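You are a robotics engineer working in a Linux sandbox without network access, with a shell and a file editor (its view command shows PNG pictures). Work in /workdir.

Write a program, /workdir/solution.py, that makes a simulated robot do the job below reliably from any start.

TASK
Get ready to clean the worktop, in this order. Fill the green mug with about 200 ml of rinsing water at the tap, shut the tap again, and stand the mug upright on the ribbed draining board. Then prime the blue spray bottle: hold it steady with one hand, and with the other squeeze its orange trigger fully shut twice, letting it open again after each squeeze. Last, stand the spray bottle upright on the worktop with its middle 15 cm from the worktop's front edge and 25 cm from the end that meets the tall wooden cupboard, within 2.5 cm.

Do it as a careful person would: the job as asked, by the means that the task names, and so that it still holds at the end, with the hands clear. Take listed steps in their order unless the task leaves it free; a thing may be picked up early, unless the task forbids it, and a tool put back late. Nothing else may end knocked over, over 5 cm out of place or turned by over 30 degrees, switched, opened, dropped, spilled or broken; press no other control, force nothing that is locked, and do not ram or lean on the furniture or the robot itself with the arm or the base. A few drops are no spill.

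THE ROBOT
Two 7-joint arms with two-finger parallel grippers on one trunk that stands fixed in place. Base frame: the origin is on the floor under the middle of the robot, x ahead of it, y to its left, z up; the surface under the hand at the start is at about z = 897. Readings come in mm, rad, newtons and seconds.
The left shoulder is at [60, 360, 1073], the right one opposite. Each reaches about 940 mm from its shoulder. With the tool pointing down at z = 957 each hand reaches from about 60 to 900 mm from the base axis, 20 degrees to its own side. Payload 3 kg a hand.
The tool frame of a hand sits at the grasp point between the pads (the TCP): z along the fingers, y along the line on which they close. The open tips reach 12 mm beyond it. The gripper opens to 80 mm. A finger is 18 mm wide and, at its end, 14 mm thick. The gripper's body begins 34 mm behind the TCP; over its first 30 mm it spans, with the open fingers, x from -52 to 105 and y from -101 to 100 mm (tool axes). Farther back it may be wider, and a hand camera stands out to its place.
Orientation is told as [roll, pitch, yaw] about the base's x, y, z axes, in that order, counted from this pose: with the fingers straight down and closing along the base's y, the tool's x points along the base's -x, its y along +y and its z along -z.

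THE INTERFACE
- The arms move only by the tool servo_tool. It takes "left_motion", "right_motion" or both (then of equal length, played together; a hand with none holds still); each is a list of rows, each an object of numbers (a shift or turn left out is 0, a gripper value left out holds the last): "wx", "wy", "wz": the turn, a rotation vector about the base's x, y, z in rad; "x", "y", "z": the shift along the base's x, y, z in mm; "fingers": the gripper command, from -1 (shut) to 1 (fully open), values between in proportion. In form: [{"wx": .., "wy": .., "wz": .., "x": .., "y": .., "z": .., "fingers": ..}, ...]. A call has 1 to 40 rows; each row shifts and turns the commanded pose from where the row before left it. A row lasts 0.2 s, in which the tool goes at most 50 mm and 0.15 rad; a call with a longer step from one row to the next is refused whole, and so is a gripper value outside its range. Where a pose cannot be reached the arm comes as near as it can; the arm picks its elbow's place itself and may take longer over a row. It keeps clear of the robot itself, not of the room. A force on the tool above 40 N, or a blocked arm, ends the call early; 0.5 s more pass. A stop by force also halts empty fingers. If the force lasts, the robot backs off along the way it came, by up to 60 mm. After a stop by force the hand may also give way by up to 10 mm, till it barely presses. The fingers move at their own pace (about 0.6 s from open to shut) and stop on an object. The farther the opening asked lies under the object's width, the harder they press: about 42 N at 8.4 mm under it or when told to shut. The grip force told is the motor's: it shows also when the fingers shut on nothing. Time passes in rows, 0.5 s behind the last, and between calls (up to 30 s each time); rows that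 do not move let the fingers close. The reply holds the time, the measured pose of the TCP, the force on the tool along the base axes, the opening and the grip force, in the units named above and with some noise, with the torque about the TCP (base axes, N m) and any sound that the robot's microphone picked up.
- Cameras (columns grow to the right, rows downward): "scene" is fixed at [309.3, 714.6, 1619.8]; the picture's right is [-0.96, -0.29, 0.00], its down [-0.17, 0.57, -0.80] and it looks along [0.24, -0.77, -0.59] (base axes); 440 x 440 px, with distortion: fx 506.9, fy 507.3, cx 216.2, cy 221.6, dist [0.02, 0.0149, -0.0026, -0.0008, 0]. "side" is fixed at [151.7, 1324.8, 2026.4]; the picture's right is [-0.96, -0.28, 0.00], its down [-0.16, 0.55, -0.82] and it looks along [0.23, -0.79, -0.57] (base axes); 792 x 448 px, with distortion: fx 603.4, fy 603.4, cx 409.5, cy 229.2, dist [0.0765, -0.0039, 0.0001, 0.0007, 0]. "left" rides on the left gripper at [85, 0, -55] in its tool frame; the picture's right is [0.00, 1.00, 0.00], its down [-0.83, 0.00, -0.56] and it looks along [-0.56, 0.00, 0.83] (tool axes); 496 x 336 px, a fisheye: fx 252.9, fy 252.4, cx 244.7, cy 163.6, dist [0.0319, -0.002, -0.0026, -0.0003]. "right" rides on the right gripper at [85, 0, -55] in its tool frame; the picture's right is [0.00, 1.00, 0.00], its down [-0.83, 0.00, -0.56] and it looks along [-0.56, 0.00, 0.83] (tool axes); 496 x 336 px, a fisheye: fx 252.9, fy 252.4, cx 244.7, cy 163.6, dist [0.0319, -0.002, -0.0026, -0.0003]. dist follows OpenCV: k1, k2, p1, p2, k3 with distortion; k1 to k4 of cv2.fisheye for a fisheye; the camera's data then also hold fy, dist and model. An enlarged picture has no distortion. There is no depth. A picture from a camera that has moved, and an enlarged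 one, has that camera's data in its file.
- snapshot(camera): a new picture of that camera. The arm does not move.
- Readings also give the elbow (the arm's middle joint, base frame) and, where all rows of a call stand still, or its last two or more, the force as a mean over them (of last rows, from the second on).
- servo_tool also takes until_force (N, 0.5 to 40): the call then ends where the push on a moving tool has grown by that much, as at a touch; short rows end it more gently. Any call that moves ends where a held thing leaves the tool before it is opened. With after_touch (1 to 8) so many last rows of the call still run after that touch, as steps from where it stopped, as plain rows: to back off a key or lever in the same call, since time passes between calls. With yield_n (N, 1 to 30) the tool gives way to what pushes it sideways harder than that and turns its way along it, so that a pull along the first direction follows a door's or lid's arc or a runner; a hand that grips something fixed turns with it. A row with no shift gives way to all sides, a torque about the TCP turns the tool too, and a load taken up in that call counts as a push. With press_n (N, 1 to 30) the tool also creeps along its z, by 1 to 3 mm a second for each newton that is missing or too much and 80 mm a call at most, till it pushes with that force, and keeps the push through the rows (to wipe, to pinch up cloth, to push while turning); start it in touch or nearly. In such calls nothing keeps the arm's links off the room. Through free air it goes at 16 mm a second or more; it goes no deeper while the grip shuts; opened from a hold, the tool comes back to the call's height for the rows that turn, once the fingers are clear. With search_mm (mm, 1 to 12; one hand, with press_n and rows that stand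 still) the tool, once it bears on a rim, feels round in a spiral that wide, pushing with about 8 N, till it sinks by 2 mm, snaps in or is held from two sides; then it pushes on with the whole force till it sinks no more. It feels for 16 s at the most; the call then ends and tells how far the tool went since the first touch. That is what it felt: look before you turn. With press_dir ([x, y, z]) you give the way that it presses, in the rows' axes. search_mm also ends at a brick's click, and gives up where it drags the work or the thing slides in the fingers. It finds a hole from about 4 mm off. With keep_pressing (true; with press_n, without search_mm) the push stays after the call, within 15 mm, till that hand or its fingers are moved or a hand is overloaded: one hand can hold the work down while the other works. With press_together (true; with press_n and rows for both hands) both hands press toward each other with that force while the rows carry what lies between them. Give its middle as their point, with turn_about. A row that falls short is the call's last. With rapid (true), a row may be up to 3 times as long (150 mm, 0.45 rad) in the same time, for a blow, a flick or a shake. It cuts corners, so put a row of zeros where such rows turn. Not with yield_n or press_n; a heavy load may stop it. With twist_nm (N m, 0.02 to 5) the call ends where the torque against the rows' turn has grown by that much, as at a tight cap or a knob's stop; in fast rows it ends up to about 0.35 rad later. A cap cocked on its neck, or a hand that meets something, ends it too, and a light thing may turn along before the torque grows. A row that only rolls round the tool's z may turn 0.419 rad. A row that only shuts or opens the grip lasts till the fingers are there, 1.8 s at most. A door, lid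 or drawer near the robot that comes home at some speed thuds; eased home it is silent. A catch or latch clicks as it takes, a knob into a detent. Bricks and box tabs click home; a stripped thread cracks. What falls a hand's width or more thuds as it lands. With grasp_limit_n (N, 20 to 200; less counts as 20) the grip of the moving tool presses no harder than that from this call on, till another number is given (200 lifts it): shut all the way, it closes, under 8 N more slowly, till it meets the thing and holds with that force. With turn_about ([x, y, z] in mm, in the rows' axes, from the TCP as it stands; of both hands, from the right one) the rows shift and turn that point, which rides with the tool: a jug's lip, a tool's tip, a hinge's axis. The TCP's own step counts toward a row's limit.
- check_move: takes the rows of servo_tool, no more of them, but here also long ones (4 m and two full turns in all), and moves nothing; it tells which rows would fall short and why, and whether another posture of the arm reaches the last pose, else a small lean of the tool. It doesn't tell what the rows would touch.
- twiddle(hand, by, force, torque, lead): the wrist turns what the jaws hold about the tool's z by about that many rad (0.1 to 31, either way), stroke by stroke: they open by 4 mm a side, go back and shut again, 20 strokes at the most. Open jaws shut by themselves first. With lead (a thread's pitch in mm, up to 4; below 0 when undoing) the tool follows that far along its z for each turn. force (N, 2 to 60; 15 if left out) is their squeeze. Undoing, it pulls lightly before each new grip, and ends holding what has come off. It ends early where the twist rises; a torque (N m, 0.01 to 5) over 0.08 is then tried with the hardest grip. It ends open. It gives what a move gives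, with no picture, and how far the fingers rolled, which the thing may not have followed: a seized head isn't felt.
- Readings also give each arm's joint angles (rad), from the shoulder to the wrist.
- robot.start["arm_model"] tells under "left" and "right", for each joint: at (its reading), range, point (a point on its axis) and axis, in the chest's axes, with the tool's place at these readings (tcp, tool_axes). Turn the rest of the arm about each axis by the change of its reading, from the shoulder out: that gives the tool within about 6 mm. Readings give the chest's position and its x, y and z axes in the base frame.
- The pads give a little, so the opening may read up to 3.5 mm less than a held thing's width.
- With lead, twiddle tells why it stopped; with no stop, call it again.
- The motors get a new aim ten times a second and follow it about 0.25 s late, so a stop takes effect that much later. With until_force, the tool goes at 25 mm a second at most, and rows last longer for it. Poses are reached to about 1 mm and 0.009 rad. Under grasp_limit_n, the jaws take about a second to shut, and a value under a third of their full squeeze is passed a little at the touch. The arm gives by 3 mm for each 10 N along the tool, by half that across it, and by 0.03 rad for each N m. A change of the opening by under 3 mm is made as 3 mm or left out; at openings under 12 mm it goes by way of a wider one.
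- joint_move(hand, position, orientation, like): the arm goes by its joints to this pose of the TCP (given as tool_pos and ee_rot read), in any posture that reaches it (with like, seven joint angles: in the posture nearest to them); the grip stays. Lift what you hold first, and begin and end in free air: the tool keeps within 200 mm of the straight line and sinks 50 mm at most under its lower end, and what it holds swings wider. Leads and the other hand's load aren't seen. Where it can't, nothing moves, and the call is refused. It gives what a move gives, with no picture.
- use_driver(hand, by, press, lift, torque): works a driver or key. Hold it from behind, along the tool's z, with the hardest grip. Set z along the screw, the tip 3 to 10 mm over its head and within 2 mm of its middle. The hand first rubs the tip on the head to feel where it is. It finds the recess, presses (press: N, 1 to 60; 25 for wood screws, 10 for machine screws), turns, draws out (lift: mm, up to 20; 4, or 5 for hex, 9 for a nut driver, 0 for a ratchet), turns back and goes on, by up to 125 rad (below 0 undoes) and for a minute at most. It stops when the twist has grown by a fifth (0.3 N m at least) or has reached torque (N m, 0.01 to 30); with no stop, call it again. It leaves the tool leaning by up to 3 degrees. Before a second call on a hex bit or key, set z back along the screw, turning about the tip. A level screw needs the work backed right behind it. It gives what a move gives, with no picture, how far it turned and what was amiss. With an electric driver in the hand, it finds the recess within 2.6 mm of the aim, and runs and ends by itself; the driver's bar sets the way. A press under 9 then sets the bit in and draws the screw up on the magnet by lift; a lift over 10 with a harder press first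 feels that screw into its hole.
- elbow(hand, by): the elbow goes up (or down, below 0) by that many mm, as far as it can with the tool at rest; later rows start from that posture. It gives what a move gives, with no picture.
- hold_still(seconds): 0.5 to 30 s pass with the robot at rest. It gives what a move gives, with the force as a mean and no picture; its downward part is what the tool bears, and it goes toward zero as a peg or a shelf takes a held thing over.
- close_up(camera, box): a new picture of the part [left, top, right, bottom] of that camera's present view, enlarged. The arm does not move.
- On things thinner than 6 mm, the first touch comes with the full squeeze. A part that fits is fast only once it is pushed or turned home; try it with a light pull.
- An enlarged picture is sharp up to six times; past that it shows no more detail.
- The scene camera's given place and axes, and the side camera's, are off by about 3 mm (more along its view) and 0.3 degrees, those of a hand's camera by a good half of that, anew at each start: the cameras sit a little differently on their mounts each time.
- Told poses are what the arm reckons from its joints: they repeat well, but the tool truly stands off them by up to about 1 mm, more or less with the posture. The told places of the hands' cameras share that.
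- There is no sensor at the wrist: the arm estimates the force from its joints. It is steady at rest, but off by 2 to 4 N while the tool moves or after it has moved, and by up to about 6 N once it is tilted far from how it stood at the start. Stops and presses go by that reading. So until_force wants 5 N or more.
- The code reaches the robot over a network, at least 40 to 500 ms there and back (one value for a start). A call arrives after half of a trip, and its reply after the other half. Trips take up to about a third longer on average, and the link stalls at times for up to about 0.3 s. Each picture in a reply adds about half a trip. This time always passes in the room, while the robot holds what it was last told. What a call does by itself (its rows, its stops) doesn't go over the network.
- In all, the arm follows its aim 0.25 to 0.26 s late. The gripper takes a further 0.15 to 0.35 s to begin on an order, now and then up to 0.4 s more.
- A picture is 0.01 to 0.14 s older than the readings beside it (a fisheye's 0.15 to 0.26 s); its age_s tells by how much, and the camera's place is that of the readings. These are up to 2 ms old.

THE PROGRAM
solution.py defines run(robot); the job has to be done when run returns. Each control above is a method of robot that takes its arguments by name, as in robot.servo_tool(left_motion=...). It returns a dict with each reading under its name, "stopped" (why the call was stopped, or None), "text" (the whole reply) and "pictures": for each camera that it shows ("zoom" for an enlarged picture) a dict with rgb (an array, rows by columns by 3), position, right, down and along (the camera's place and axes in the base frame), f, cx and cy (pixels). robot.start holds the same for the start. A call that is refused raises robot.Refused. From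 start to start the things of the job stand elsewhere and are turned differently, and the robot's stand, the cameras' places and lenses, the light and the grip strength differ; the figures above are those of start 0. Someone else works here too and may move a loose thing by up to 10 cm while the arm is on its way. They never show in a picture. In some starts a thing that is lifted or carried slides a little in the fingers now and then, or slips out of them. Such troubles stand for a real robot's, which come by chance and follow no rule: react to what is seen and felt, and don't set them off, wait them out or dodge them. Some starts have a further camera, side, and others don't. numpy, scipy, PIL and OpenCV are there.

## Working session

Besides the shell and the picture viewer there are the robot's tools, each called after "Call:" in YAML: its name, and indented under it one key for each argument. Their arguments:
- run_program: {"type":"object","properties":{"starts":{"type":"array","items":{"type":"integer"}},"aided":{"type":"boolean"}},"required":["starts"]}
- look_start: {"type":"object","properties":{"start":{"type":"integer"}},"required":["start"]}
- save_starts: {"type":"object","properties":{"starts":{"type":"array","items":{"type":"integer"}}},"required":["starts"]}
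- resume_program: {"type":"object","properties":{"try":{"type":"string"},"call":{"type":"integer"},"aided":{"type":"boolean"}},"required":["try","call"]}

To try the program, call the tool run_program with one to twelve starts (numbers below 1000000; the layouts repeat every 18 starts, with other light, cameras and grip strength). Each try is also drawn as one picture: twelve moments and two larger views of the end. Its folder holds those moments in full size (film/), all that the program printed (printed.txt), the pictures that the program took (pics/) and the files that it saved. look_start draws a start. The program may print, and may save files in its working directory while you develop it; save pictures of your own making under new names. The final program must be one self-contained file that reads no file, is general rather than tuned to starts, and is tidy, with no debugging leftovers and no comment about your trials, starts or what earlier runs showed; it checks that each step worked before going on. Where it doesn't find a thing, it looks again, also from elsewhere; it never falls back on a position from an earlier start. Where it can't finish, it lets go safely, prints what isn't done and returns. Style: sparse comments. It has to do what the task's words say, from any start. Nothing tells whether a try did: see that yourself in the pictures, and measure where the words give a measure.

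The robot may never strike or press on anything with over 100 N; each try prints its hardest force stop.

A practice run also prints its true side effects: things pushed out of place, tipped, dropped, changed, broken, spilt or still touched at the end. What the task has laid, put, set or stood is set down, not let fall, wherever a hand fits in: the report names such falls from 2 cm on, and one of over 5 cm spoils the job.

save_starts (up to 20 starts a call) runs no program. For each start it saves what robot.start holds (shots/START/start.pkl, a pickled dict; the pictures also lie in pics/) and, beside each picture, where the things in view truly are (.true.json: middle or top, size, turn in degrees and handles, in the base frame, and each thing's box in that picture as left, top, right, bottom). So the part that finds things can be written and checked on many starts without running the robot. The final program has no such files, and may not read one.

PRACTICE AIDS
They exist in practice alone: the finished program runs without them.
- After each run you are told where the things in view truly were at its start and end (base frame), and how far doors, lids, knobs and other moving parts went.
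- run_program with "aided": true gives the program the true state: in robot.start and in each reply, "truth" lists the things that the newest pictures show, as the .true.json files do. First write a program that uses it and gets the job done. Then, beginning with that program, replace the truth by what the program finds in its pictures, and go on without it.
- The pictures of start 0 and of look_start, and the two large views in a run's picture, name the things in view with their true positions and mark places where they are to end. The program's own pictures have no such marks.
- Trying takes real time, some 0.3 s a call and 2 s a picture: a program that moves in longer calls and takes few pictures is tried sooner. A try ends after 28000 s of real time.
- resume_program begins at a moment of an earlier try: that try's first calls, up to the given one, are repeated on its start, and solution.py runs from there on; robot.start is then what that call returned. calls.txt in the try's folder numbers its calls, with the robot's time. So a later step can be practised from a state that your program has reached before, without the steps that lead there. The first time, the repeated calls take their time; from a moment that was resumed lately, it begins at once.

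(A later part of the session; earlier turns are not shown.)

```bash
cd /workdir; cat dev/p3.py
```

```text
# ---------------------------------------------------------------- the arms

class Kinematics:
    """Foresees the postures that an arm takes along a path, and the room that it needs."""

    def __init__(self, model, chest):
        self.zero, self.limits = np.array(model["at"]), np.array(model["range"])
        self.points = placed(model["point"], chest)
        self.axes = np.array([unit(chest.R @ axis) for axis in model["axis"]])
        tool_axes = Rotation.from_matrix(np.array(model["tool_axes"]).T).as_matrix()
        self.tcp = Pose(placed(model["tcp"], chest), chest.R @ tool_axes)

    def forward(self, q):
        R, t = np.eye(3), np.zeros(3)
        points, axes = np.empty((7, 3)), np.empty((7, 3))
        for i, change in enumerate(q - self.zero):
            points[i], axes[i] = R @ self.points[i] + t, R @ self.axes[i]
            R = R @ turn(self.axes[i] * change)
            t = points[i] - R @ self.points[i]
        return Pose(R @ self.tcp.p + t, R @ self.tcp.R), points, axes

    @staticmethod
    def jacobian(pose, points, axes):
        return np.vstack([np.cross(axes, pose.p - points).T / 300, axes.T])

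    def room(self, q):
        return np.minimum(q - self.limits[:, 0], self.limits[:, 1] - q)

    def solve(self, q, goal):
        """The joints that reach the goal with the least motion from q, or None."""
        for _ in range(15):
            pose, points, axes = self.forward(q)
            error = np.r_[(goal.p - pose.p) / 300, turn_between(pose.R, goal.R)]
            if np.linalg.norm(error) < 2e-3:
                return q
            J = self.jacobian(pose, points, axes)
            step = J.T @ np.linalg.solve(J @ J.T + 5e-4 * np.eye(6), error)
            q = q + step * min(1, 0.3 / np.abs(step).max())
        return None

    def swivel(self, q):
        """Degrees by which the elbow leans to the right of upright."""
        _, points, axes = self.forward(q)
        right = unit(np.cross(points[4] - points[0], UP))
        top = np.cross(right, unit(points[4] - points[0]))
        elbow = points[3] - points[0]
        return np.degrees(np.arctan2(elbow @ right, elbow @ top))

    def swing(self, q, swivel):
        """Postures that bring the elbow to a swivel with the tool at rest."""
        goal, postures = self.forward(q)[0], [q]
        for _ in range(40):
            missing = swivel - self.swivel(q)
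            if abs(missing) < 2.5:
                break
            free = np.linalg.svd(self.jacobian(*self.forward(q)))[2][-1]
            rate = (self.swivel(q + 0.01 * free) - self.swivel(q)) / 0.01
            q = self.solve(q + free * np.clip(missing / (rate or 1), -0.2, 0.2), goal)
            if q is None or self.room(q).min() < 0.1:
                break
            postures.append(q)
        return postures

    def follow(self, q, path):
        """Postures along a path of poses, elbow swivels and joint postures, or None where it leaves the reach."""
        postures = [q]
        for goal in path:
            q = postures[-1]
            if isinstance(goal, Pose):
                pose = self.forward(q)[0]
                steps = int(steps_between(pose, goal, 35, 0.16)) + 1
                for k in range(1, steps + 1):
                    q = self.solve(q, between(pose, goal, k / steps))
                    if q is None or self.room(q).min() < 0.04 or q[3] < 0.62:
                        return None
                    postures.append(q)
            elif np.ndim(goal):
                upper_arm_first = np.r_[q[0], goal[1], q[2], goal[3:]]
                for a, b in ((q, upper_arm_first), (upper_arm_first, goal)):
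                    postures += list(np.linspace(a, b, int(np.abs(b - a).max() / 0.15) + 2)[1:])
            else:
                postures += self.swing(q, goal)[1:]
        return postures

    def balls(self, q, opening=80.0):
        pose, points, axes = self.forward(q)
        shoulder, elbow, wrist = points[0], points[3], points[4]
        upper, fore = unit(points[2] - shoulder), axes[4] * np.sign(axes[4] @ (wrist - elbow))
        arm = [[*(wrist - back * fore + side * axes[5]), radius] for back, side, radius in (
            (0, 0, 56), (0, 72, 60), (50, 90, 38), (90, 88, 35), (130, 80, 36), (180, 50, 56),
            (225, 0, 66), (280, 0, 68), (335, 0, 68))]
        arm += [[*(shoulder + out * upper), radius] for out, radius in ((130, 62), (190, 66), (250, 70))]
        arm += [[*(elbow + side * axes[3]), 78] for side in (-55, 55)]
        fingers = [[0, side * (opening / 2 + out), z, 11] for side in (-1, 1) for out, z in ((7, 3), (17, -20))]
        return np.vstack([arm, placed_balls(np.vstack([HAND_BALLS, fingers]), pose)])


class Arm:
    def __init__(self, robot, side, readings):
        self.robot, self.side, self.readings = robot, side, readings
        chest = Pose(np.array(readings["chest position"]), np.array(readings["chest axes"]).T)
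        self.model = Kinematics(readings["arm_model"][side], chest)
        self.aim = self.first_pose = self.pose
        self.first_view = View(readings["pictures"][side])
        self.mount = camera_mount(self.first_view, self.pose, self.opening)
        self.first_view.position = placed(self.mount, self.pose)
        self.settled, self.engaged, self.clicks = True, False, 0

    def read(self, name):
        return np.array(self.readings[f"{self.side}_{name}"], float)

    @property
    def pose(self):
        return Pose(self.read("tool_pos"), Rotation.from_euler("xyz", self.read("ee_rot")).as_matrix() @ TOOL_DOWN)

    @property
    def joints(self):
        return self.read("joint angles")

    @property
    def opening(self):
        return float(self.read("gripper_width"))

    @property
    def holding(self):
        return self.opening > 2 and self.read("gripper_force") > 10

    def balls(self):
        return self.model.balls(self.joints, self.opening)

    def call(self, name, **arguments):
        reply = getattr(self.robot, name)(**arguments)
        self.readings.update(reply)
        self.settled = name not in ("servo_tool", "joint_move")
        self.clicks += "click" in str(reply.get("heard"))
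        return reply

    def look(self, point=None, radius=None):
        """This hand's whole view, or the part around a point enlarged."""
        if not self.settled:
            self.rest()
        if point is None:
            view = View(self.call("snapshot", camera=self.side)["pictures"][self.side])
        else:
            box = self.first_view.box_around(placed(relative(point, self.pose), self.first_pose), radius)
            view = View(self.call("close_up", camera=self.side, box=box)["pictures"]["zoom"])
        view.position = placed(self.mount, self.pose)
        return view

    def facing(self, point, heading, slant, distance):
        """The pose from which the camera sees a point, clear of the fingers, at a slant from straight down."""
        R = tool(heading, slant - 26)
        return Pose(point - distance * tool(heading, slant)[:, 2] - R @ self.mount, R)

    def rows_to(self, goal, shares):
        """Rows from the commanded pose to the goal, each covering its share of the way."""
        step = np.r_[goal.p - self.aim.p, turn_between(self.aim.R, goal.R)]
        self.aim = goal
        return [dict(zip(("x", "y", "z", "wx", "wy", "wz"), (step * share).tolist()))
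                for share in np.divide(shares, np.sum(shares))]

    def play(self, rows, **options):
        """Returns why the arm stopped early, or None."""
        for first in range(0, len(rows), 40):
            stopped = self.call("servo_tool", **{f"{self.side}_motion": rows[first:first + 40]}, **options)["stopped"]
            if stopped:
                self.aim = self.pose
                return stopped
        return None

    def move(self, path, pace=40.0, opening=None, **options):
        """Follows a path at a pace in mm a row; returns why it stopped early, or None."""
        rows = []
        for goal in path:
            if isinstance(goal, Pose):
                steps = int(steps_between(self.aim, goal, pace, min(0.14, pace / 200))) + 1
                part = self.rows_to(goal, [0.33] + [1] * steps + [0.33] if pace > 12 else [1] * steps)
                if opening is not None:
                    part[0]["fingers"] = opening / 40 - 1
                if len(rows) + len(part) <= 40:
                    rows += part
                    continue
                stopped, rows = self.play(rows, **options), part
            else:
                stopped, rows = self.play(rows, **options) or self.by_joints(goal), []
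            if stopped:
                return stopped
        return self.play(rows, **options)

    def by_joints(self, goal):
        """Goes to an elbow swivel, with the tool at rest, or to a posture; in short steps, as foreseen."""
        for q in self.model.follow(self.joints, [goal])[:0:-1 if self.holding else -3][::-1]:
            if np.ndim(goal):
                self.aim = self.model.forward(q)[0]
            orientation = Rotation.from_matrix(self.aim.R @ TOOL_DOWN).as_euler("xyz")
            try:
                stopped = self.call("joint_move", hand=self.side, position=self.aim.p.tolist(),
                                    orientation=orientation.tolist(), like=q.tolist())["stopped"]
            except self.robot.Refused as refusal:
                stopped = str(refusal)
            if stopped:
                self.aim = self.pose
                return stopped
        return None

    def go(self, path, pace=40.0, opening=None):
        """A move through free air that has to arrive."""
        stopped = self.move(path, pace, opening)
        goal = self.aim
        if not stopped and steps_between(self.pose, goal, 4, 0.03) > 1:
            self.aim = self.pose
            stopped = self.move([goal], 10)
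        if stopped or steps_between(self.pose, goal, 8, 0.06) > 1:
            self.aim = self.pose
            raise Failed(f"the {self.side} hand did not arrive ({stopped or 'it fell short'})")

    def grip(self, opening):
        self.play([{"fingers": opening / 40 - 1}])
        for _ in range(4):
            before = self.opening
            if abs(before - opening) < 2.5 or (opening < before and self.read("gripper_force") > 15):
                break
            self.rest()
        return self.opening

    def rest(self, seconds=0.5):
        self.call("hold_still", seconds=seconds)

    def push(self, goal, pace, force):
        """Creeps toward the goal; True if something stops it, and stops a second push as well."""
        last = None
        while self.move([goal], pace, until_force=force):
            if last is not None and np.linalg.norm(self.pose.p - last) < 2.5:
                return True
            last = self.pose.p
        return False

    def touch_down(self, drop):
        """Lowers the load until it bears. The first, short step turns the joints' friction round."""
        deepest = shifted(self.aim, -(drop + 14) * UP)
        self.move([shifted(self.aim, -6 * UP)], 2)
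        if not self.push(deepest, 1.5, 10):
            raise Failed(f"the {self.side} hand found nothing to set its load on")

    def feel_way(self, goal):
        """The last, slow stretch onto a thing, which must meet nothing."""
        if self.push(goal, 4.5, 9):
            raise Failed(f"the {self.side} hand met something on its way in")
```

```bash
cd /workdir; sed -n 1,420p dev/p4.py
```

```text
# ---------------------------------------------------------------- grasps and paths

def pinch_path(foot, heading, tilt=28):
    """Poses that lead the fingers to a mug's wall: standing off, just over the rim, and on it."""
    ahead, right = along(heading), along(heading - 90)
    pinch = Pose(foot + 36.5 * right + (MUG_HEIGHT - 14) * UP, tool(heading, tilt))
    off = 105 * UP + (35 * right - 70 * ahead) * tilt / 28
    return [shifted(pinch, off), shifted(pinch, 39 * UP - 0.4 * tilt * ahead), pinch]


def hold_path(foot, heading):
    """Poses that lead the fingers to the bottle's body from a narrow side: standing off, halfway, and on it."""
    hold = Pose(foot - 20 * along(heading) + HOLD_HEIGHT * UP, tool(heading, 66))
    return [shifted(hold, share * (45 * UP - 125 * along(heading))) for share in (1, 0.5, 0)]


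def squeeze_path(bottle, heading):
    """Poses that lead the fingers around trigger and collar from the side, with the camera on top."""
    ahead = along(heading)
    around = Pose(placed([15.5, 0, 209], bottle) - 3 * ahead, tool(heading, 80, -180))
    return [Pose(around.p - 130 * ahead + 110 * UP, tool(heading, 30, -90)), shifted(around, -85 * ahead), around]


def lever_pose(worktop, degrees, tilt):
    """The hand on the tap's lever when that is lifted by so many degrees."""
    pivot, R = worktop.at(*TAP, LEVER_PIVOT_Z), tool(worktop.lever, tilt)
    shut = worktop.at(*TAP, LEVER_Z) - 85 * along(worktop.lever) - 3 * R[:, 2]
    lift = turn(along(worktop.lever + 90) * np.radians(degrees))
    return Pose(pivot + lift @ (shut - pivot), lift @ R)


def mug_track(worktop, start, goal):
    """The places that the mug's foot passes, low and round the spout: on its way up, and from there to the goal."""
    outlet, high = worktop.outlet(), TOP + 25
    shaft = outlet + 100 * along(worktop.spout - 142)

    def way_up(foot):
        if foot[2] == BASIN_FLOOR:
            return [foot + LIFT * UP, at_height(shaft, BASIN_FLOOR + LIFT), at_height(shaft, high)]
        return [foot + LIFT * UP, at_height(foot, high)]

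    def behind_spout(foot):
        u, v, z = worktop.local(foot)
        return z != BASIN_FLOOR and u > 300 and v > 400

    up, down = way_up(start), way_up(goal)[::-1]
    if start[2] == goal[2] == BASIN_FLOOR:
        return up[:1], down[-1:]
    across = [at_height(outlet + 145 * along(worktop.spout + by), high) for by in (165, 125, 90)]
    if behind_spout(start) == behind_spout(goal):
        across = across[:1] if max(worktop.local(start)[1], worktop.local(goal)[1]) > 380 else []
    return up, (across[::-1] if behind_spout(start) else across) + down


def routes(start, goal):
    """Ways to a pose, each with a price: straight or over a high point, with the elbow set or the arm untwisted."""
    high = max(start.p[2], goal.p[2], 1130) + 70
    over = [Pose(at_height(start.p, high), start.R), Pose(at_height(goal.p, high), goal.R)]
    upright = Pose(at_height((start.p + goal.p) / 2, high), tool(0, 15))
    ways = [(0, [goal]), (0.3, over + [goal]), (0.6, [over[0], upright, over[1], goal])]
    found = [(price + extra, first + way + last) for price, way in ways for extra, first, last in (
        (0, [], []), (0.5, [0], []), (0.7, [-20], []), (0.9, [], [-30]), (0.9, [], [30]))]
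    found += [(1.5, [over[0], upright, swivel, over[1], goal]) for swivel in (-30, 0, 30)]
    return found + [(1.8, first + [UNTWISTED] + last + [goal]) for first in ([], over[:1], [over[0], upright])
                    for last in ([], over[1:], [-20])]


def carries(price, path, **details):
    """Legs along a path with a load: as it is, or with the elbow set halfway along its longest stretch."""
    i = 1 + np.argmax([steps_between(a, b, 35, 0.16) for a, b in zip(path, path[1:])])
    halfway = between(path[i - 1], path[i], 0.5)
    return [Leg(price, path, **details)] + [Leg(price + 1.5, path[:i] + [halfway, swivel] + path[i:], **details)
                                            for swivel in (-25, 0, 25)]


def in_hand(balls, pose, hand):
    return np.column_stack([relative(placed(balls[:, :3], pose), hand), balls[:, 3]])


# ---------------------------------------------------------------- the job

class Job:
    def __init__(self, robot):
        readings = dict(robot.start)
        self.left, self.right = Arm(robot, "left", readings), Arm(robot, "right", readings)
        self.worktop = self.mug = self.bottle = None
        self.water, self.tap_open, self.squeezes = 0.0, False, 0

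    # planning

    def obstacles(self, arm, without):
        balls = [(self.left if arm is self.right else self.right).balls(), self.worktop.tap_balls(), MAST_BALLS]
        for shape, pose in ((MUG_BALLS, self.mug), (BOTTLE_BALLS, self.bottle)):
            if pose is not None and pose is not without:
                balls.append(placed_balls(shape, pose))
        return np.vstack(balls)

    def cost(self, arm, postures, leg, opening):
        """How awkward the postures along a leg are: infinite where they touch something."""
        obstacles, gaps = self.obstacles(arm, leg.target), []
        for q in postures:
            balls = arm.model.balls(q, opening)
            gap = min((self.worktop.distance(balls[:, :3]) - balls[:, 3]).min(), gap_between(balls, obstacles))
            if leg.load is not None:
                gap = min(gap, gap_between(placed_balls(leg.load, arm.model.forward(q)[0]), obstacles))
            if gaps and gap < min(4, gaps[0] - 1):
                return np.inf
            gaps.append(gap)
        room = min(arm.model.room(q).min() for q in postures)
        stretch = min(q[3] for q in postures)
        twist = abs(postures[-1][2])
        return (4 * np.mean(np.clip(1 - np.array(gaps) / 30, 0, 1) ** 2) + 8 * max(0.3 - room, 0)
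                + 4 * max(0.9 - stretch, 0) + 1.5 * max(twist - 1.0, 0))

    def plan(self, arm, legs, opening):
        """The first leg of a cheap chain of legs that is clear to its end."""
        ticket, expanded = count(), set()
        queue = [(leg.price, next(ticket), arm.joints, leg, leg) for leg in legs]
        heapify(queue)
        while queue:
            total, _, q, leg, first = heappop(queue)
            if leg is None:
                return first
            postures = arm.model.follow(q, leg.path)
            if postures is None:
                continue
            total += self.cost(arm, postures, leg, opening) - 0.6
            state = (id(leg.then), *np.round(postures[-1] / 0.15))
            if total < np.inf and state not in expanded:
                expanded.add(state)
                for follower in leg.then or [None]:
                    heappush(queue, (total + (follower.price if follower else 0), next(ticket), postures[-1],
                                     follower, first))
        raise Failed(f"the {arm.side} arm has no clear way")

    def approach(self, arm, legs, opening=80.0):
        """Takes the best route to and along one of the legs, and returns that leg."""
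        leg = self.plan(arm, [leg._replace(price=leg.price + price, path=route + leg.path[1:])
                              for leg in legs for price, route in routes(arm.aim, leg.path[0])], opening)
        arm.go(leg.path, opening=opening)
        return leg

    def travel(self, arm, *poses):
        """Goes to the first of the poses that the arm reaches with ease."""
        self.approach(arm, [Leg(0.4 * i, [pose]) for i, pose in enumerate(poses)])

    def search(self, arm, viewpoints, find, name):
        for viewpoint in viewpoints:
            with suppress(Failed):
                self.travel(arm, viewpoint)
                found = find(arm.look())
                if found is not None:
                    return found
        raise Failed(f"the {name} is not to be seen standing upright")

    def carry(self, arm, path):
        """Takes the load along a path and lowers it there; an arm that is held up takes it back."""
        try:
            arm.go(path, 16)
        except Failed:
            if arm.holding:
                poses = [pose for pose in path if isinstance(pose, Pose)]
                detours = [np.linalg.norm([a.p - arm.pose.p, b.p - arm.pose.p], axis=1).sum()
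                           - np.linalg.norm(a.p - b.p) for a, b in zip(poses, poses[1:])]
                arm.move(poses[np.argmin(detours)::-1], 16)
            raise
        if arm.holding:
            arm.touch_down(LIFT)
        if not arm.holding:
            raise Failed(f"the {arm.side} hand lost its load")

    def let_go(self, arm):
        """Sets down whatever the hand holds, opens it and backs it off."""
        if arm.holding:
            arm.push(shifted(arm.aim, -200 * UP), 2, 10)
        if arm is self.left:
            arm.grip(80)
            back = 45 * UP - 125 * unit(at_height(arm.aim.R[:, 2], 0))
        else:
            arm.grip(np.clip(arm.opening + 25, PINCH_OPENING, 80))
            back = -45 * arm.aim.R[:, 2]
        if arm.engaged:
            arm.move([shifted(arm.aim, back)], 15)
        arm.engaged = False

    def retry(self, arm, action, tries, name):
        """Repeats an action until it reports success, letting go after each mishap."""
        for _ in range(tries):
            try:
                if action():
                    return
            except Failed as trouble:
                print(f"Trouble with the {name}: {trouble}.")
                self.let_go(arm)
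        raise Failed(f"the {name} could not be handled")

    # looking

    def survey(self):
        left, right = self.left, self.right
        left.go([Pose(np.array([400, left.aim.p[1] + 30, 1290]), tool(-10)), LEFT_REST])
        self.worktop = find_worktop(right.first_view)
        for x, tilt in ((390, -5), (450, 5), (360, 10), (420, -15)):
            y = right.aim.p[1] if self.worktop is None else self.worktop.at(140, 260)[1]
            right.go([Pose(np.array([x, y, 1320]), tool(0, tilt))])
            seen = find_worktop(right.look())
            if seen is not None:
                self.worktop = seen
                return
        if self.worktop is None:
            raise Failed("the worktop's edges are not to be seen")

    def find_tap(self):
        worktop, arm, views = self.worktop, self.right, []
        middle = worktop.at(600, 430, 1015)
        for heading, slant in ((45, 50), (15, 50), (30, 45), (30, 58), (5, 55)):
            self.travel(arm, *(arm.facing(middle, worktop.yaw + heading, slant + more, 280) for more in (0, 5, 10)))
            views.append(arm.look(middle, 150))
            if len(views) > 1:
                worktop.spout = swing_of(views, worktop, SPOUT_OUTLINE, worktop.yaw + np.arange(-10, 80, 0.5))
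                worktop.lever = swing_of(views, worktop, LEVER_OUTLINE, worktop.yaw + np.arange(-40, 50, 0.5))
                if worktop.spout is not None and worktop.lever is not None:
                    break
        else:
            raise Failed("the tap's spout and lever are not to be made out")
        if worktop.inside_basin(worktop.outlet()) < 85:
            raise Failed("there is no room for the mug under the spout")

    def mug_near(self, foot, reach):
        """The mug, if it stands within reach of a place; also reads its water."""
        rim = foot + MUG_HEIGHT * UP
        view = self.right.look(rim, reach + 55)
        mug = fit_mug(view, rim, reach)
        if mug is None:
            return None
        self.water = water_in(view, mug)
        return Pose(at_height(mug.p, self.worktop.floor_under(mug.p)), mug.R)

    def view_mug(self, foot, reach):
        """Looks at the mug from above its handle's height, or, where it may hold water, into it."""
        worktop, arm, rim = self.worktop, self.right, foot + MUG_HEIGHT * UP
        front = worktop.local(rim)[0] < 300
        views = ((0, 8), (-45, 15), (45, 15), (80, 25)) if front else ((10, 37), (30, 37), (30, 48), (45, 55))
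        self.mug = Pose(foot, np.eye(3))
        self.travel(arm, *(arm.facing(rim, worktop.yaw + heading, slant, 330) for heading, slant in views))
        return self.mug_near(foot, reach)

    def find_mug(self):
        worktop, arm = self.worktop, self.right

        def find(view):
            foot = spot_of(view, greenness(view) > 0.2, worktop, 70, (TOP, BASIN_FLOOR))
            rough = None if foot is None else self.mug_near(foot, 80)
            return rough and self.view_mug(rough.p, 15)

        viewpoints = [Pose(worktop.at(u, v, z), tool(worktop.yaw + heading, tilt)) for u, v, z, heading, tilt in (
            (140, 260, 1320, 0, -5), (400, 260, 1150, 0, -5), (330, 520, 1280, 35, 0), (220, 430, 1330, -20, -20),
            (200, 200, 1250, 30, -10), (470, 200, 1130, 50, 0))]
        seen = self.mug and self.view_mug(self.mug.p, 25)
        self.mug = seen or self.search(arm, viewpoints, find, "mug")

    def view_bottle(self, foot):
        arm, middle = self.left, foot + 135 * UP
        self.bottle = Pose(foot, spin(-90))
        self.travel(arm, *(arm.facing(middle, heading, 45, 400) for heading in (-50, -70, -30, -110, -10, -130)))
        return fit_bottle(arm.look(middle, 185), foot, range(0, 360, 45))

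    def find_bottle(self):
        def find(view):
            foot = spot_of(view, bottle_colours(view)[0], self.worktop, 100, (TOP,))
            return None if foot is None else self.view_bottle(foot)

        viewpoints = [LEFT_REST] + [Pose(np.array([x, y, 1310.0]), tool(heading, 10))
                                    for x, y, heading in ((400, 80, -80), (330, 330, 20), (380, 520, -70))]
        self.bottle = self.search(self.left, viewpoints, find, "spray bottle")

    def bottle_ahead(self):
        """The bottle's foot as the left hand sees it from just behind, if it stands about where it is thought to."""
        match = BottleMatch(self.left.look(self.bottle.p + 130 * UP, 150))
        seen = match.accepted(match.improve(self.bottle, np.eye(4)[:2], (12, 4, 1.5)), orange_share=0)
        return seen and seen.p

    # the mug

    def mug_legs(self, heading, tilt, places):
        """The ways to carry the mug from a pinch at this heading to one of the places."""
        mug, legs = self.mug, []
        load = in_hand(MUG_BALLS, mug, pinch_path(mug.p, heading, tilt)[-1])
        for price, goal, goal_heading in places:
            up, onward = mug_track(self.worktop, mug.p, goal)
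            path = ([pinch_path(foot, heading, tilt)[-1] for foot in up]
                    + [pinch_path(foot, goal_heading, tilt)[-1] for foot in onward])
            legs += carries(price + abs(heading - goal_heading) / 60, path, target=mug, load=load,
                            choice=(goal, goal_heading))
        return legs

    def pinch_legs(self, tilt, places):
        mug, legs = self.mug, []
        for heading in self.worktop.spout + np.arange(-132, 184, 15):
            from_handle = abs(wrap(heading - 90 - heading_of(mug.R[:, 0])))
            if from_handle >= 50:
                path, onward = pinch_path(mug.p, heading, tilt), self.mug_legs(heading, tilt, places(heading))
                least = min(leg.price for leg in onward)
                close = Leg(0, path[1:], [leg._replace(price=leg.price - least) for leg in onward], mug)
                legs.append(Leg(least + max(75 - from_handle, 0) / 25, path[:1], [close], choice=(heading, tilt)))
        return legs

    def handier_places(self, heading):
        """Open spots to which a mug that is awkward to take can be moved, turning its handle out of the way."""
        worktop = self.worktop
        handle = heading_of(self.mug.R[:, 0]) - heading
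        spots = [at_height(worktop.outlet() + 70 * along(worktop.spout - 160), BASIN_FLOOR)]
        if self.mug.p[2] != BASIN_FLOOR:
            spots = [worktop.at(215, v) for v in (330, 430)]
        return [(abs(wrap(turned + handle - worktop.spout - 120)) / 45, spot, turned)
                for spot in spots for turned in heading + np.array([-90, -45, 0, 45, 90])]

    def carry_mug(self, places):
        arm, mug = self.right, self.mug
        try:
            heading, tilt = self.approach(arm, self.pinch_legs(28, lambda _: places), PINCH_OPENING).choice
        except Failed:
            legs = self.pinch_legs(6, self.handier_places) + self.pinch_legs(20, self.handier_places)
            heading, tilt = self.approach(arm, legs, PINCH_OPENING).choice
            places = self.handier_places(heading)
        arm.engaged = True
        arm.go(pinch_path(mug.p, heading, tilt)[1:2], 25)
        seen = self.mug_near(mug.p, 15)
        if seen is None or np.linalg.norm(seen.p - mug.p) > 9:
            raise Failed("it does not stand where it stood")
        self.mug = Pose(seen.p, mug.R)
        arm.feel_way(pinch_path(seen.p, heading, tilt)[-1])
        leg = self.plan(arm, self.mug_legs(heading, tilt, places), PINCH_OPENING)
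        if not 2.0 < arm.grip(0) < 12:
            raise Failed("the fingers missed its wall")
        self.carry(arm, leg.path)
        goal, goal_heading = leg.choice
        self.mug = Pose(goal, spin(goal_heading - heading) @ mug.R)
        arm.grip(PINCH_OPENING)
        arm.go(pinch_path(goal, goal_heading, tilt)[1::-1], 20)
        arm.engaged = False

    def bring_mug(self, places, arrived):
        def attempt():
            self.find_mug()
            return arrived(self.mug.p) or self.carry_mug(places)

        self.retry(self.right, attempt, 8, "mug")

    def bring_mug_to_tap(self):
        worktop = self.worktop
        places = [(abs(by) / 30, worktop.under_outlet(), worktop.spout + 3 + by) for by in (0, -15, 15)]
        self.bring_mug(places, lambda foot: foot[2] == BASIN_FLOOR and np.hypot(*(foot - worktop.outlet())[:2]) < 19)

    def run_tap(self, seconds):
        """Holds the lever lifted for so many seconds and presses it shut."""
        worktop, arm, legs = self.worktop, self.right, []
        for price, tilt in ((0, 52), (0.4, 60), (0.8, 68), (1.2, 76)):
            on = lever_pose(worktop, 0, tilt)
            close = Leg(0, [on, lever_pose(worktop, LEVER_LIFT, tilt)])
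            legs.append(Leg(price, [shifted(on, -55 * on.R[:, 2])], [close], choice=tilt))
        leg = self.approach(arm, legs, 50.0)
        lever = partial(lever_pose, worktop, tilt=leg.choice)
        arm.engaged = True
        arm.feel_way(lever(0))
        if abs(arm.grip(0) - LEVER_WIDTH) > 5:
            raise Failed("the fingers missed the lever")
        rows = []
        if seconds:
            self.tap_open = True
            rows = arm.rows_to(lever(LEVER_LIFT), [1, 1]) + [{}] * round(seconds / 0.2)
        arm.play(rows + arm.rows_to(lever(-4), [1, 1]) + [{}] * 3)
        for degrees in (-4, -8, -12):
            if arm.pose.p[2] > arm.aim.p[2] + 3.5:
                break
            arm.move([lever(degrees)], 4)
        self.tap_open = not arm.holding
        arm.grip(50)
        arm.go([shifted(lever(0), -55 * arm.aim.R[:, 2])], 15)
        arm.engaged = False
        return not self.tap_open

    def shut_tap(self):
        self.retry(self.right, lambda: self.run_tap(0), 3, "tap")

    def fill_mug(self):
        self.survey()
        self.find_mug()
        self.clear_the_way()
        self.find_tap()
        flow, before, seconds = 28.0, np.inf, 0.0
        for _ in range(7):
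            self.bring_mug_to_tap()
            if self.water > WATER_ML - 12:
                return
            if self.water > before + 60:
                flow = (self.water - before) / seconds
            before, seconds = self.water, np.clip(min(WATER_ML - self.water, 120) / flow, 0.5, 6)
            self.clear_the_way()
            self.retry(self.right, lambda: self.run_tap(0 if self.tap_open else seconds - 0.4), 4, "tap")
        raise Failed("the mug does not fill")

    def check_tap(self):
        """The level in the mug has to stay as it is."""
        for _ in range(3):
            before = self.water
            self.right.rest(6)
            self.bring_mug_to_tap()
            if self.water < before + 4:
                return
            self.shut_tap()
            self.bring_mug_to_tap()
        raise Failed("the tap keeps running")

    def stand_mug_on_drainer(self):
        worktop = self.worktop
        places = [(inward / 25 + abs(heading - 40) / 60, worktop.at(*DRAINER - [inward, 0.9 * inward], DRAINER_TOP),
                   worktop.yaw + heading) for inward in (0, 20, 40, 55, 70) for heading in (40, 25, 55)]
```

```bash
cd /workdir; sed -n 420,600p dev/p4.py; cat dev/h.py; cat dev/sum.py; cat dev/ed.py
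```

```text
                   worktop.yaw + heading) for inward in (0, 20, 40, 55, 70) for heading in (40, 25, 55)]
        self.bring_mug(places, lambda foot: worktop.inside_drainer(foot) > 42)
        print(f"The mug stands on the draining board with {self.water:.0f} ml of water.")
        if abs(self.water - WATER_ML) > 30:
            print("Not done: that is not about 200 ml.")
        self.travel(self.right, Pose(worktop.at(130, 300, 1300), tool(0, 10)))

    # the bottle

    def bottle_stops(self):
        """Out of the right arm's way, between the two arms, and the goal: each with the hand's heading."""
        def in_front_of_sink(y):
            u, v, _ = self.worktop.local([470, y, TOP])
            return self.worktop.at(np.clip(u, 90, 215), v)

        return [(in_front_of_sink(360), -90), (in_front_of_sink(30), -100), (self.worktop.at(*BOTTLE_GOAL), -95)]

    def bottle_legs(self, hold, stops):
        """The ways to carry the bottle to the first stop, and on to the others if the grip can be kept."""
        lifted = [shifted(pose, LIFT * UP) for pose in [hold] + [hold_path(*stop)[-1] for stop in stops]]
        load, legs = in_hand(BOTTLE_BALLS, self.bottle, hold), []
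        for i in reversed(range(len(stops))):
            then = legs and legs + [Leg(3, [], target=self.bottle)]
            legs = carries(0, lifted[i:i + 2], then=then, target=self.bottle, load=load)
        return legs

    def take_bottle(self, stops):
        self.find_bottle()
        arm, bottle, legs = self.left, self.bottle, []
        for price, by in ((0, 0), (1.2, -8), (1.2, 8), (3, -16), (3, 16), (5, 180)):
            heading = heading_of(bottle.R[:, 0]) + by
            off, _, hold = hold_path(bottle.p, heading)
            close = Leg(0, [hold], self.bottle_legs(hold, stops), bottle)
            legs.append(Leg(price, [shifted(off, 90 * UP), off], [close], choice=heading))
        path = hold_path(bottle.p, self.approach(arm, legs).choice)
        for pose in path[:2]:
            if pose is path[1]:
                arm.engaged = True
                arm.go([pose], 25)
            foot = self.bottle_ahead()
            if foot is None or np.linalg.norm(foot - bottle.p) > 10:
                raise Failed("it does not stand where it stood")
        arm.feel_way(path[2])
        self.close_on_bottle()

    def close_on_bottle(self):
        if not 48 < self.left.grip(0) < 64:
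            raise Failed("the fingers missed its body")

    def carry_bottle(self, stops):
        """Stands the bottle at the first of the stops and leaves the open fingers around it."""
        arm = self.left
        if not arm.holding:
            self.take_bottle(stops)
        hold, goal = arm.aim, hold_path(*stops[0])[-1]
        self.carry(arm, self.plan(arm, self.bottle_legs(hold, stops), 58).path)
        self.bottle = Pose(stops[0][0], goal.R @ hold.R.T @ self.bottle.R)
        arm.grip(80)
        arm.go([goal], 6)

    def hold_bottle_at(self, stops):
        """Holds the bottle standing at the first of the stops; one that was taken askew is taken anew."""
        def attempt():
            self.carry_bottle(stops)
            if abs(self.left.aim.R[:, 1] @ self.bottle.R[:, 0]) > 0.1:
                return self.let_go(self.left)
            self.close_on_bottle()
            return True

        self.retry(self.left, attempt, 5, "spray bottle")

    def clear_the_way(self):
        """Moves the tall bottle from under the right arm's ways, if the left hand can get at it."""
        if not self.left.holding:
            with suppress(Failed):
                return self.hold_bottle_at(self.bottle_stops())
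            self.travel(self.left, LEFT_REST)

    def squeeze_twice(self):
        arm, bottle = self.right, self.bottle
        heading = heading_of(self.left.aim.R[:, 2]) + 90
        path = squeeze_path(bottle, heading)
        self.approach(arm, [Leg(0, path[:2], [Leg(0, path[2:], target=bottle)])])
        match = BottleMatch(arm.look(bottle.p + 215 * UP, 75), above=135)
        seen = match.accepted(match.improve(bottle, np.eye(4)[[0, 2]], (6, 2, 0.7)))
        if seen is None or np.linalg.norm(seen.p - bottle.p) > 14:
            raise Failed("the bottle does not stand as it should in the left hand")
        around = squeeze_path(seen, heading)[-1]
        arm.engaged = True
        arm.feel_way(around)
        while self.squeezes < 2:
            arm.grip(67)
            clicks, rows = arm.clicks, arm.rows_to(shifted(around, -5.5 * bottle.R[:, 0]), [1] * 4)
            arm.play([dict(row, fingers=opening / 40 - 1) for row, opening in zip(rows, (62, 57, 52, 40))])
            arm.grip(0)
            arm.rest()
            shut = arm.clicks > clicks or 49 < arm.opening < 53
            arm.move([around], 3, opening=80)
            arm.rest(1)
            if not (shut and arm.opening > 75 and self.left.holding):
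                raise Failed("the trigger did not go through a full stroke")
            self.squeezes += 1
        arm.go(path[1::-1], 25)
        arm.engaged = False
        return True

    def prime_bottle(self):
        stops = self.bottle_stops()[1:]
        for _ in range(3):
            self.hold_bottle_at(stops)
            with suppress(Failed):
                if self.left.model.swivel(self.left.joints) > 8:
                    self.left.go(self.plan(self.left, [Leg(0, [-5], target=self.bottle)], 58).path)
            with suppress(Failed):
                self.retry(self.right, self.squeeze_twice, 2, "trigger")
            self.travel(self.right, *(Pose(self.worktop.at(60, v, 1360), tool(0)) for v in (220, 270)))
            if self.squeezes == 2:
                print("The spray bottle is primed.")
                return
            self.let_go(self.left)
        raise Failed("the trigger could not be squeezed twice")

    def place_bottle(self):
        stops = self.bottle_stops()[2:]

        def attempt():
            self.carry_bottle(stops)
            self.let_go(self.left)
            foot = self.bottle_ahead()
            if foot is None or np.linalg.norm(foot - stops[0][0]) > 12:
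                self.find_bottle()
                foot = self.bottle.p
            return np.linalg.norm(foot - stops[0][0]) < 15

        self.retry(self.left, attempt, 5, "spray bottle")
        print("The spray bottle stands in its place.")
        with suppress(Failed):
            self.travel(self.left, LEFT_REST)

    def stand_down(self):
        yield partial(self.let_go, self.right)
        if self.tap_open:
            yield self.shut_tap
        yield partial(self.let_go, self.left)


def run(robot):
    job = Job(robot)
    steps = [("fill the mug", job.fill_mug), ("make sure that the tap is shut", job.check_tap),
             ("stand the mug on the draining board", job.stand_mug_on_drainer),
             ("prime the spray bottle", job.prime_bottle), ("stand the spray bottle in its place", job.place_bottle)]
    try:
        while steps:
            steps[0][1]()
            steps.pop(0)
    except (Failed, robot.Refused) as trouble:
        print(f"Stopping: {trouble}. Not done: {'; '.join(name for name, _ in steps)}.")
        for action in job.stand_down():
            with suppress(Failed, robot.Refused):
                action()


# ---- dev harness
import json as _json, time as _time
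_log = open("log.txt", "w"); _TR = {}; _N = [0]
np.set_printoptions(precision=1, suppress=True, linewidth=200)
def _w(*a): print(*a, file=_log, flush=True)
def _f(x):
    if isinstance(x, Pose): return f"P({x.p} h{heading_of(x.R[:,0]):.0f})"
    if isinstance(x, (float, np.floating)): return f"{x:.1f}"
    if isinstance(x, Leg): return f"leg({x.price:.1f},{[_f(c) for c in x.choice] if isinstance(x.choice, tuple) else x.choice},{[p for p in x.path if not isinstance(p, Pose)]},n{len(x.path)})"
    return str(x)[:90]
def _truth():
    o = []
    if "mug" in _TR:
        m = _TR["mug"]; o.append(f"mug {np.array(m['centre']) - 19 * along(m['yaw'])} h{m['yaw']:.0f} t{m['tilt']}")
    if "spray bottle" in _TR:
        m = _TR["spray bottle"]; o.append(f"bot {np.array(m['centre']) + 3.5 * along(m['yaw'])} h{wrap(m['yaw'] + 180):.0f} t{m['tilt']}")
    for n, k in (("tap lever", "lev"), ("tap temperature dome", "dome"), ("spray bottle trigger", "trig")):
        if n in _TR: o.append(f"{k} {_TR[n]['now']}")
    return " ".join(o)
_call = Arm.call
def _c(self, name, **a):
    r = _call(self, name, **a); _N[0] += 1
    _TR.clear()
    for t in r.get("truth") or []: _TR[t["name"]] = t
    if name in ("servo_tool", "joint_move"):
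        e = self.pose.p - self.aim.p
        _w(f"   #{_N[0]} t{r['clock']:.0f} {self.side[0]} {name[:5]} n{len(a.get(self.side + '_motion', []))} p{self.pose.p} e{np.linalg.norm(e):.1f} w{self.opening} g{self.read('gripper_force')} F{self.read('contact_force')} q{self.joints.round(2).tolist()} {(r['stopped'] or '').replace('the force on the tool changed by as much as was asked', 'touch').split(';')[0]}")
    elif name == "hold_still": _w(f"   #{_N[0]} rest w{self.opening} F{self.read('contact_force')}")
    else: _w(f"   #{_N[0]} {name} {self.side[0]} TRUTH {_truth()}")
    if "heard" in r["text"]: _w("      HEARD", repr(r.get("heard")), r["text"][r["text"].index("heard"):][:80].strip())
    return r
Arm.call = _c
def _wrap(holder, name, method):
    fn = holder[name] if isinstance(holder, dict) else getattr(holder, name)
    def g(*a, **k):
        t = _time.process_time()
        if method and name not in ("approach", "plan"): _w(name, *[_f(x) for x in a[1:] if not callable(x) and not isinstance(x, (list, Arm))])
        try: r = fn(*a, **k)
        except Failed as e:
            _w(f"! {name}: {e}"); raise
        if r is not None or not method: _w(f"  {name} -> {_f(r)}" + (f" cpu{_time.process_time() - t:.1f}" if name == "plan" else ""))
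        return r
    holder.__setitem__(name, g) if isinstance(holder, dict) else setattr(holder, name, g)
for _n in "survey find_tap find_mug find_bottle carry_mug run_tap check_tap take_bottle carry_bottle squeeze_twice place_bottle let_go plan".split(): _wrap(Job, _n, True)
for _n in "fit_mug fit_bottle water_in swing_of spot_of camera_mount".split(): _wrap(globals(), _n, False)
_fw = find_worktop
def find_worktop(v):
    w = _fw(v); _w("  worktop", w and (w.frame.p, round(w.yaw, 2))); return w
_acc = BottleMatch.accepted
def _a(self, pose, **a):
    _w("  match", _f(pose), self.counts(pose)); return _acc(self, pose, **a)
BottleMatch.accepted = _a
import pickle as _pickle, inspect as _inspect
_views = []; _look = Arm.look
def _l(self, *a):
    v = _look(self, *a)
    _views.append(dict(n=_N[0], by=[f.function for f in _inspect.stack()[1:7] if f.function != "g"], args=a, position=v.position, axes=v.axes, focal=v.focal, centre=v.centre,
                       fisheye=v.fisheye, rgb=cv2.imencode(".png", v.rgb.astype(np.uint8))[1], truth=dict(_TR), hand=tuple(self.pose)))
    return v
Arm.look = _l
_run = run
def run(robot):
    try: _run(robot)
    finally: _pickle.dump(_views, open("views.pkl", "wb"))
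import sys,glob,re
for d in sorted(glob.glob(f'/workdir/runs/{sys.argv[1]}_start*'),key=lambda d:int(d.split('start')[-1])):
    try: L=open(d+'/log.txt').read().split('\n')
    except FileNotFoundError: print(d,'no log'); continue
    g=lambda k:[l.split('->')[1].split()[0] for l in L if k+' ->' in l]
    lv={'l':[],'r':[]}
    for a,b in zip(L,L[1:]):
        if 'touch' in a and 'touch' not in b: lv[a.split()[2]].append(re.search(r'p\[ *\S+ +\S+ +([0-9.]+)',a).group(1))
    print(d.split('/')[-1],'water',*dict.fromkeys(round(float(x)) for x in g('water_in')),'| down',*lv['l'],'/',*lv['r'],'| swing',*g('swing_of'),'| clicks',sum('click' in l for l in L if 'HEARD' in l))
    seen=None
    for l in L:
        if l.startswith('!'):
            m=l.split(':',1)[1]
            if m!=seen: print('    ',l[:150])
            seen=m
        elif l.startswith('   #') and ('servo' in l or 'joint' in l):
            seen=None
            t=l.rsplit(']',1)[1].strip()
            if t and 'touch' not in t: print('    ',l.split()[0],t[:130])
        elif 'HEARD' in l and 'click' not in l: print('  ',l[:100])
p1,p2a,p2b,p3,p4,h,fk=['/workdir/dev/'+n+'.py' for n in 'p1 p2a p2b p3 p4 h fake'.split()]
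def sub(f,a,b,n=1):
    s=open(f).read(); assert s.count(a)>=1,(f,a); open(f,'w').write(s.replace(a,b) if n==0 else s.replace(a,b,n))
def cut(f,a,b,new):
    s=open(f).read(); i=s.index(a); j=s.index(b,i) if b else len(s); open(f,'w').write(s[:i]+new+s[j:])
```

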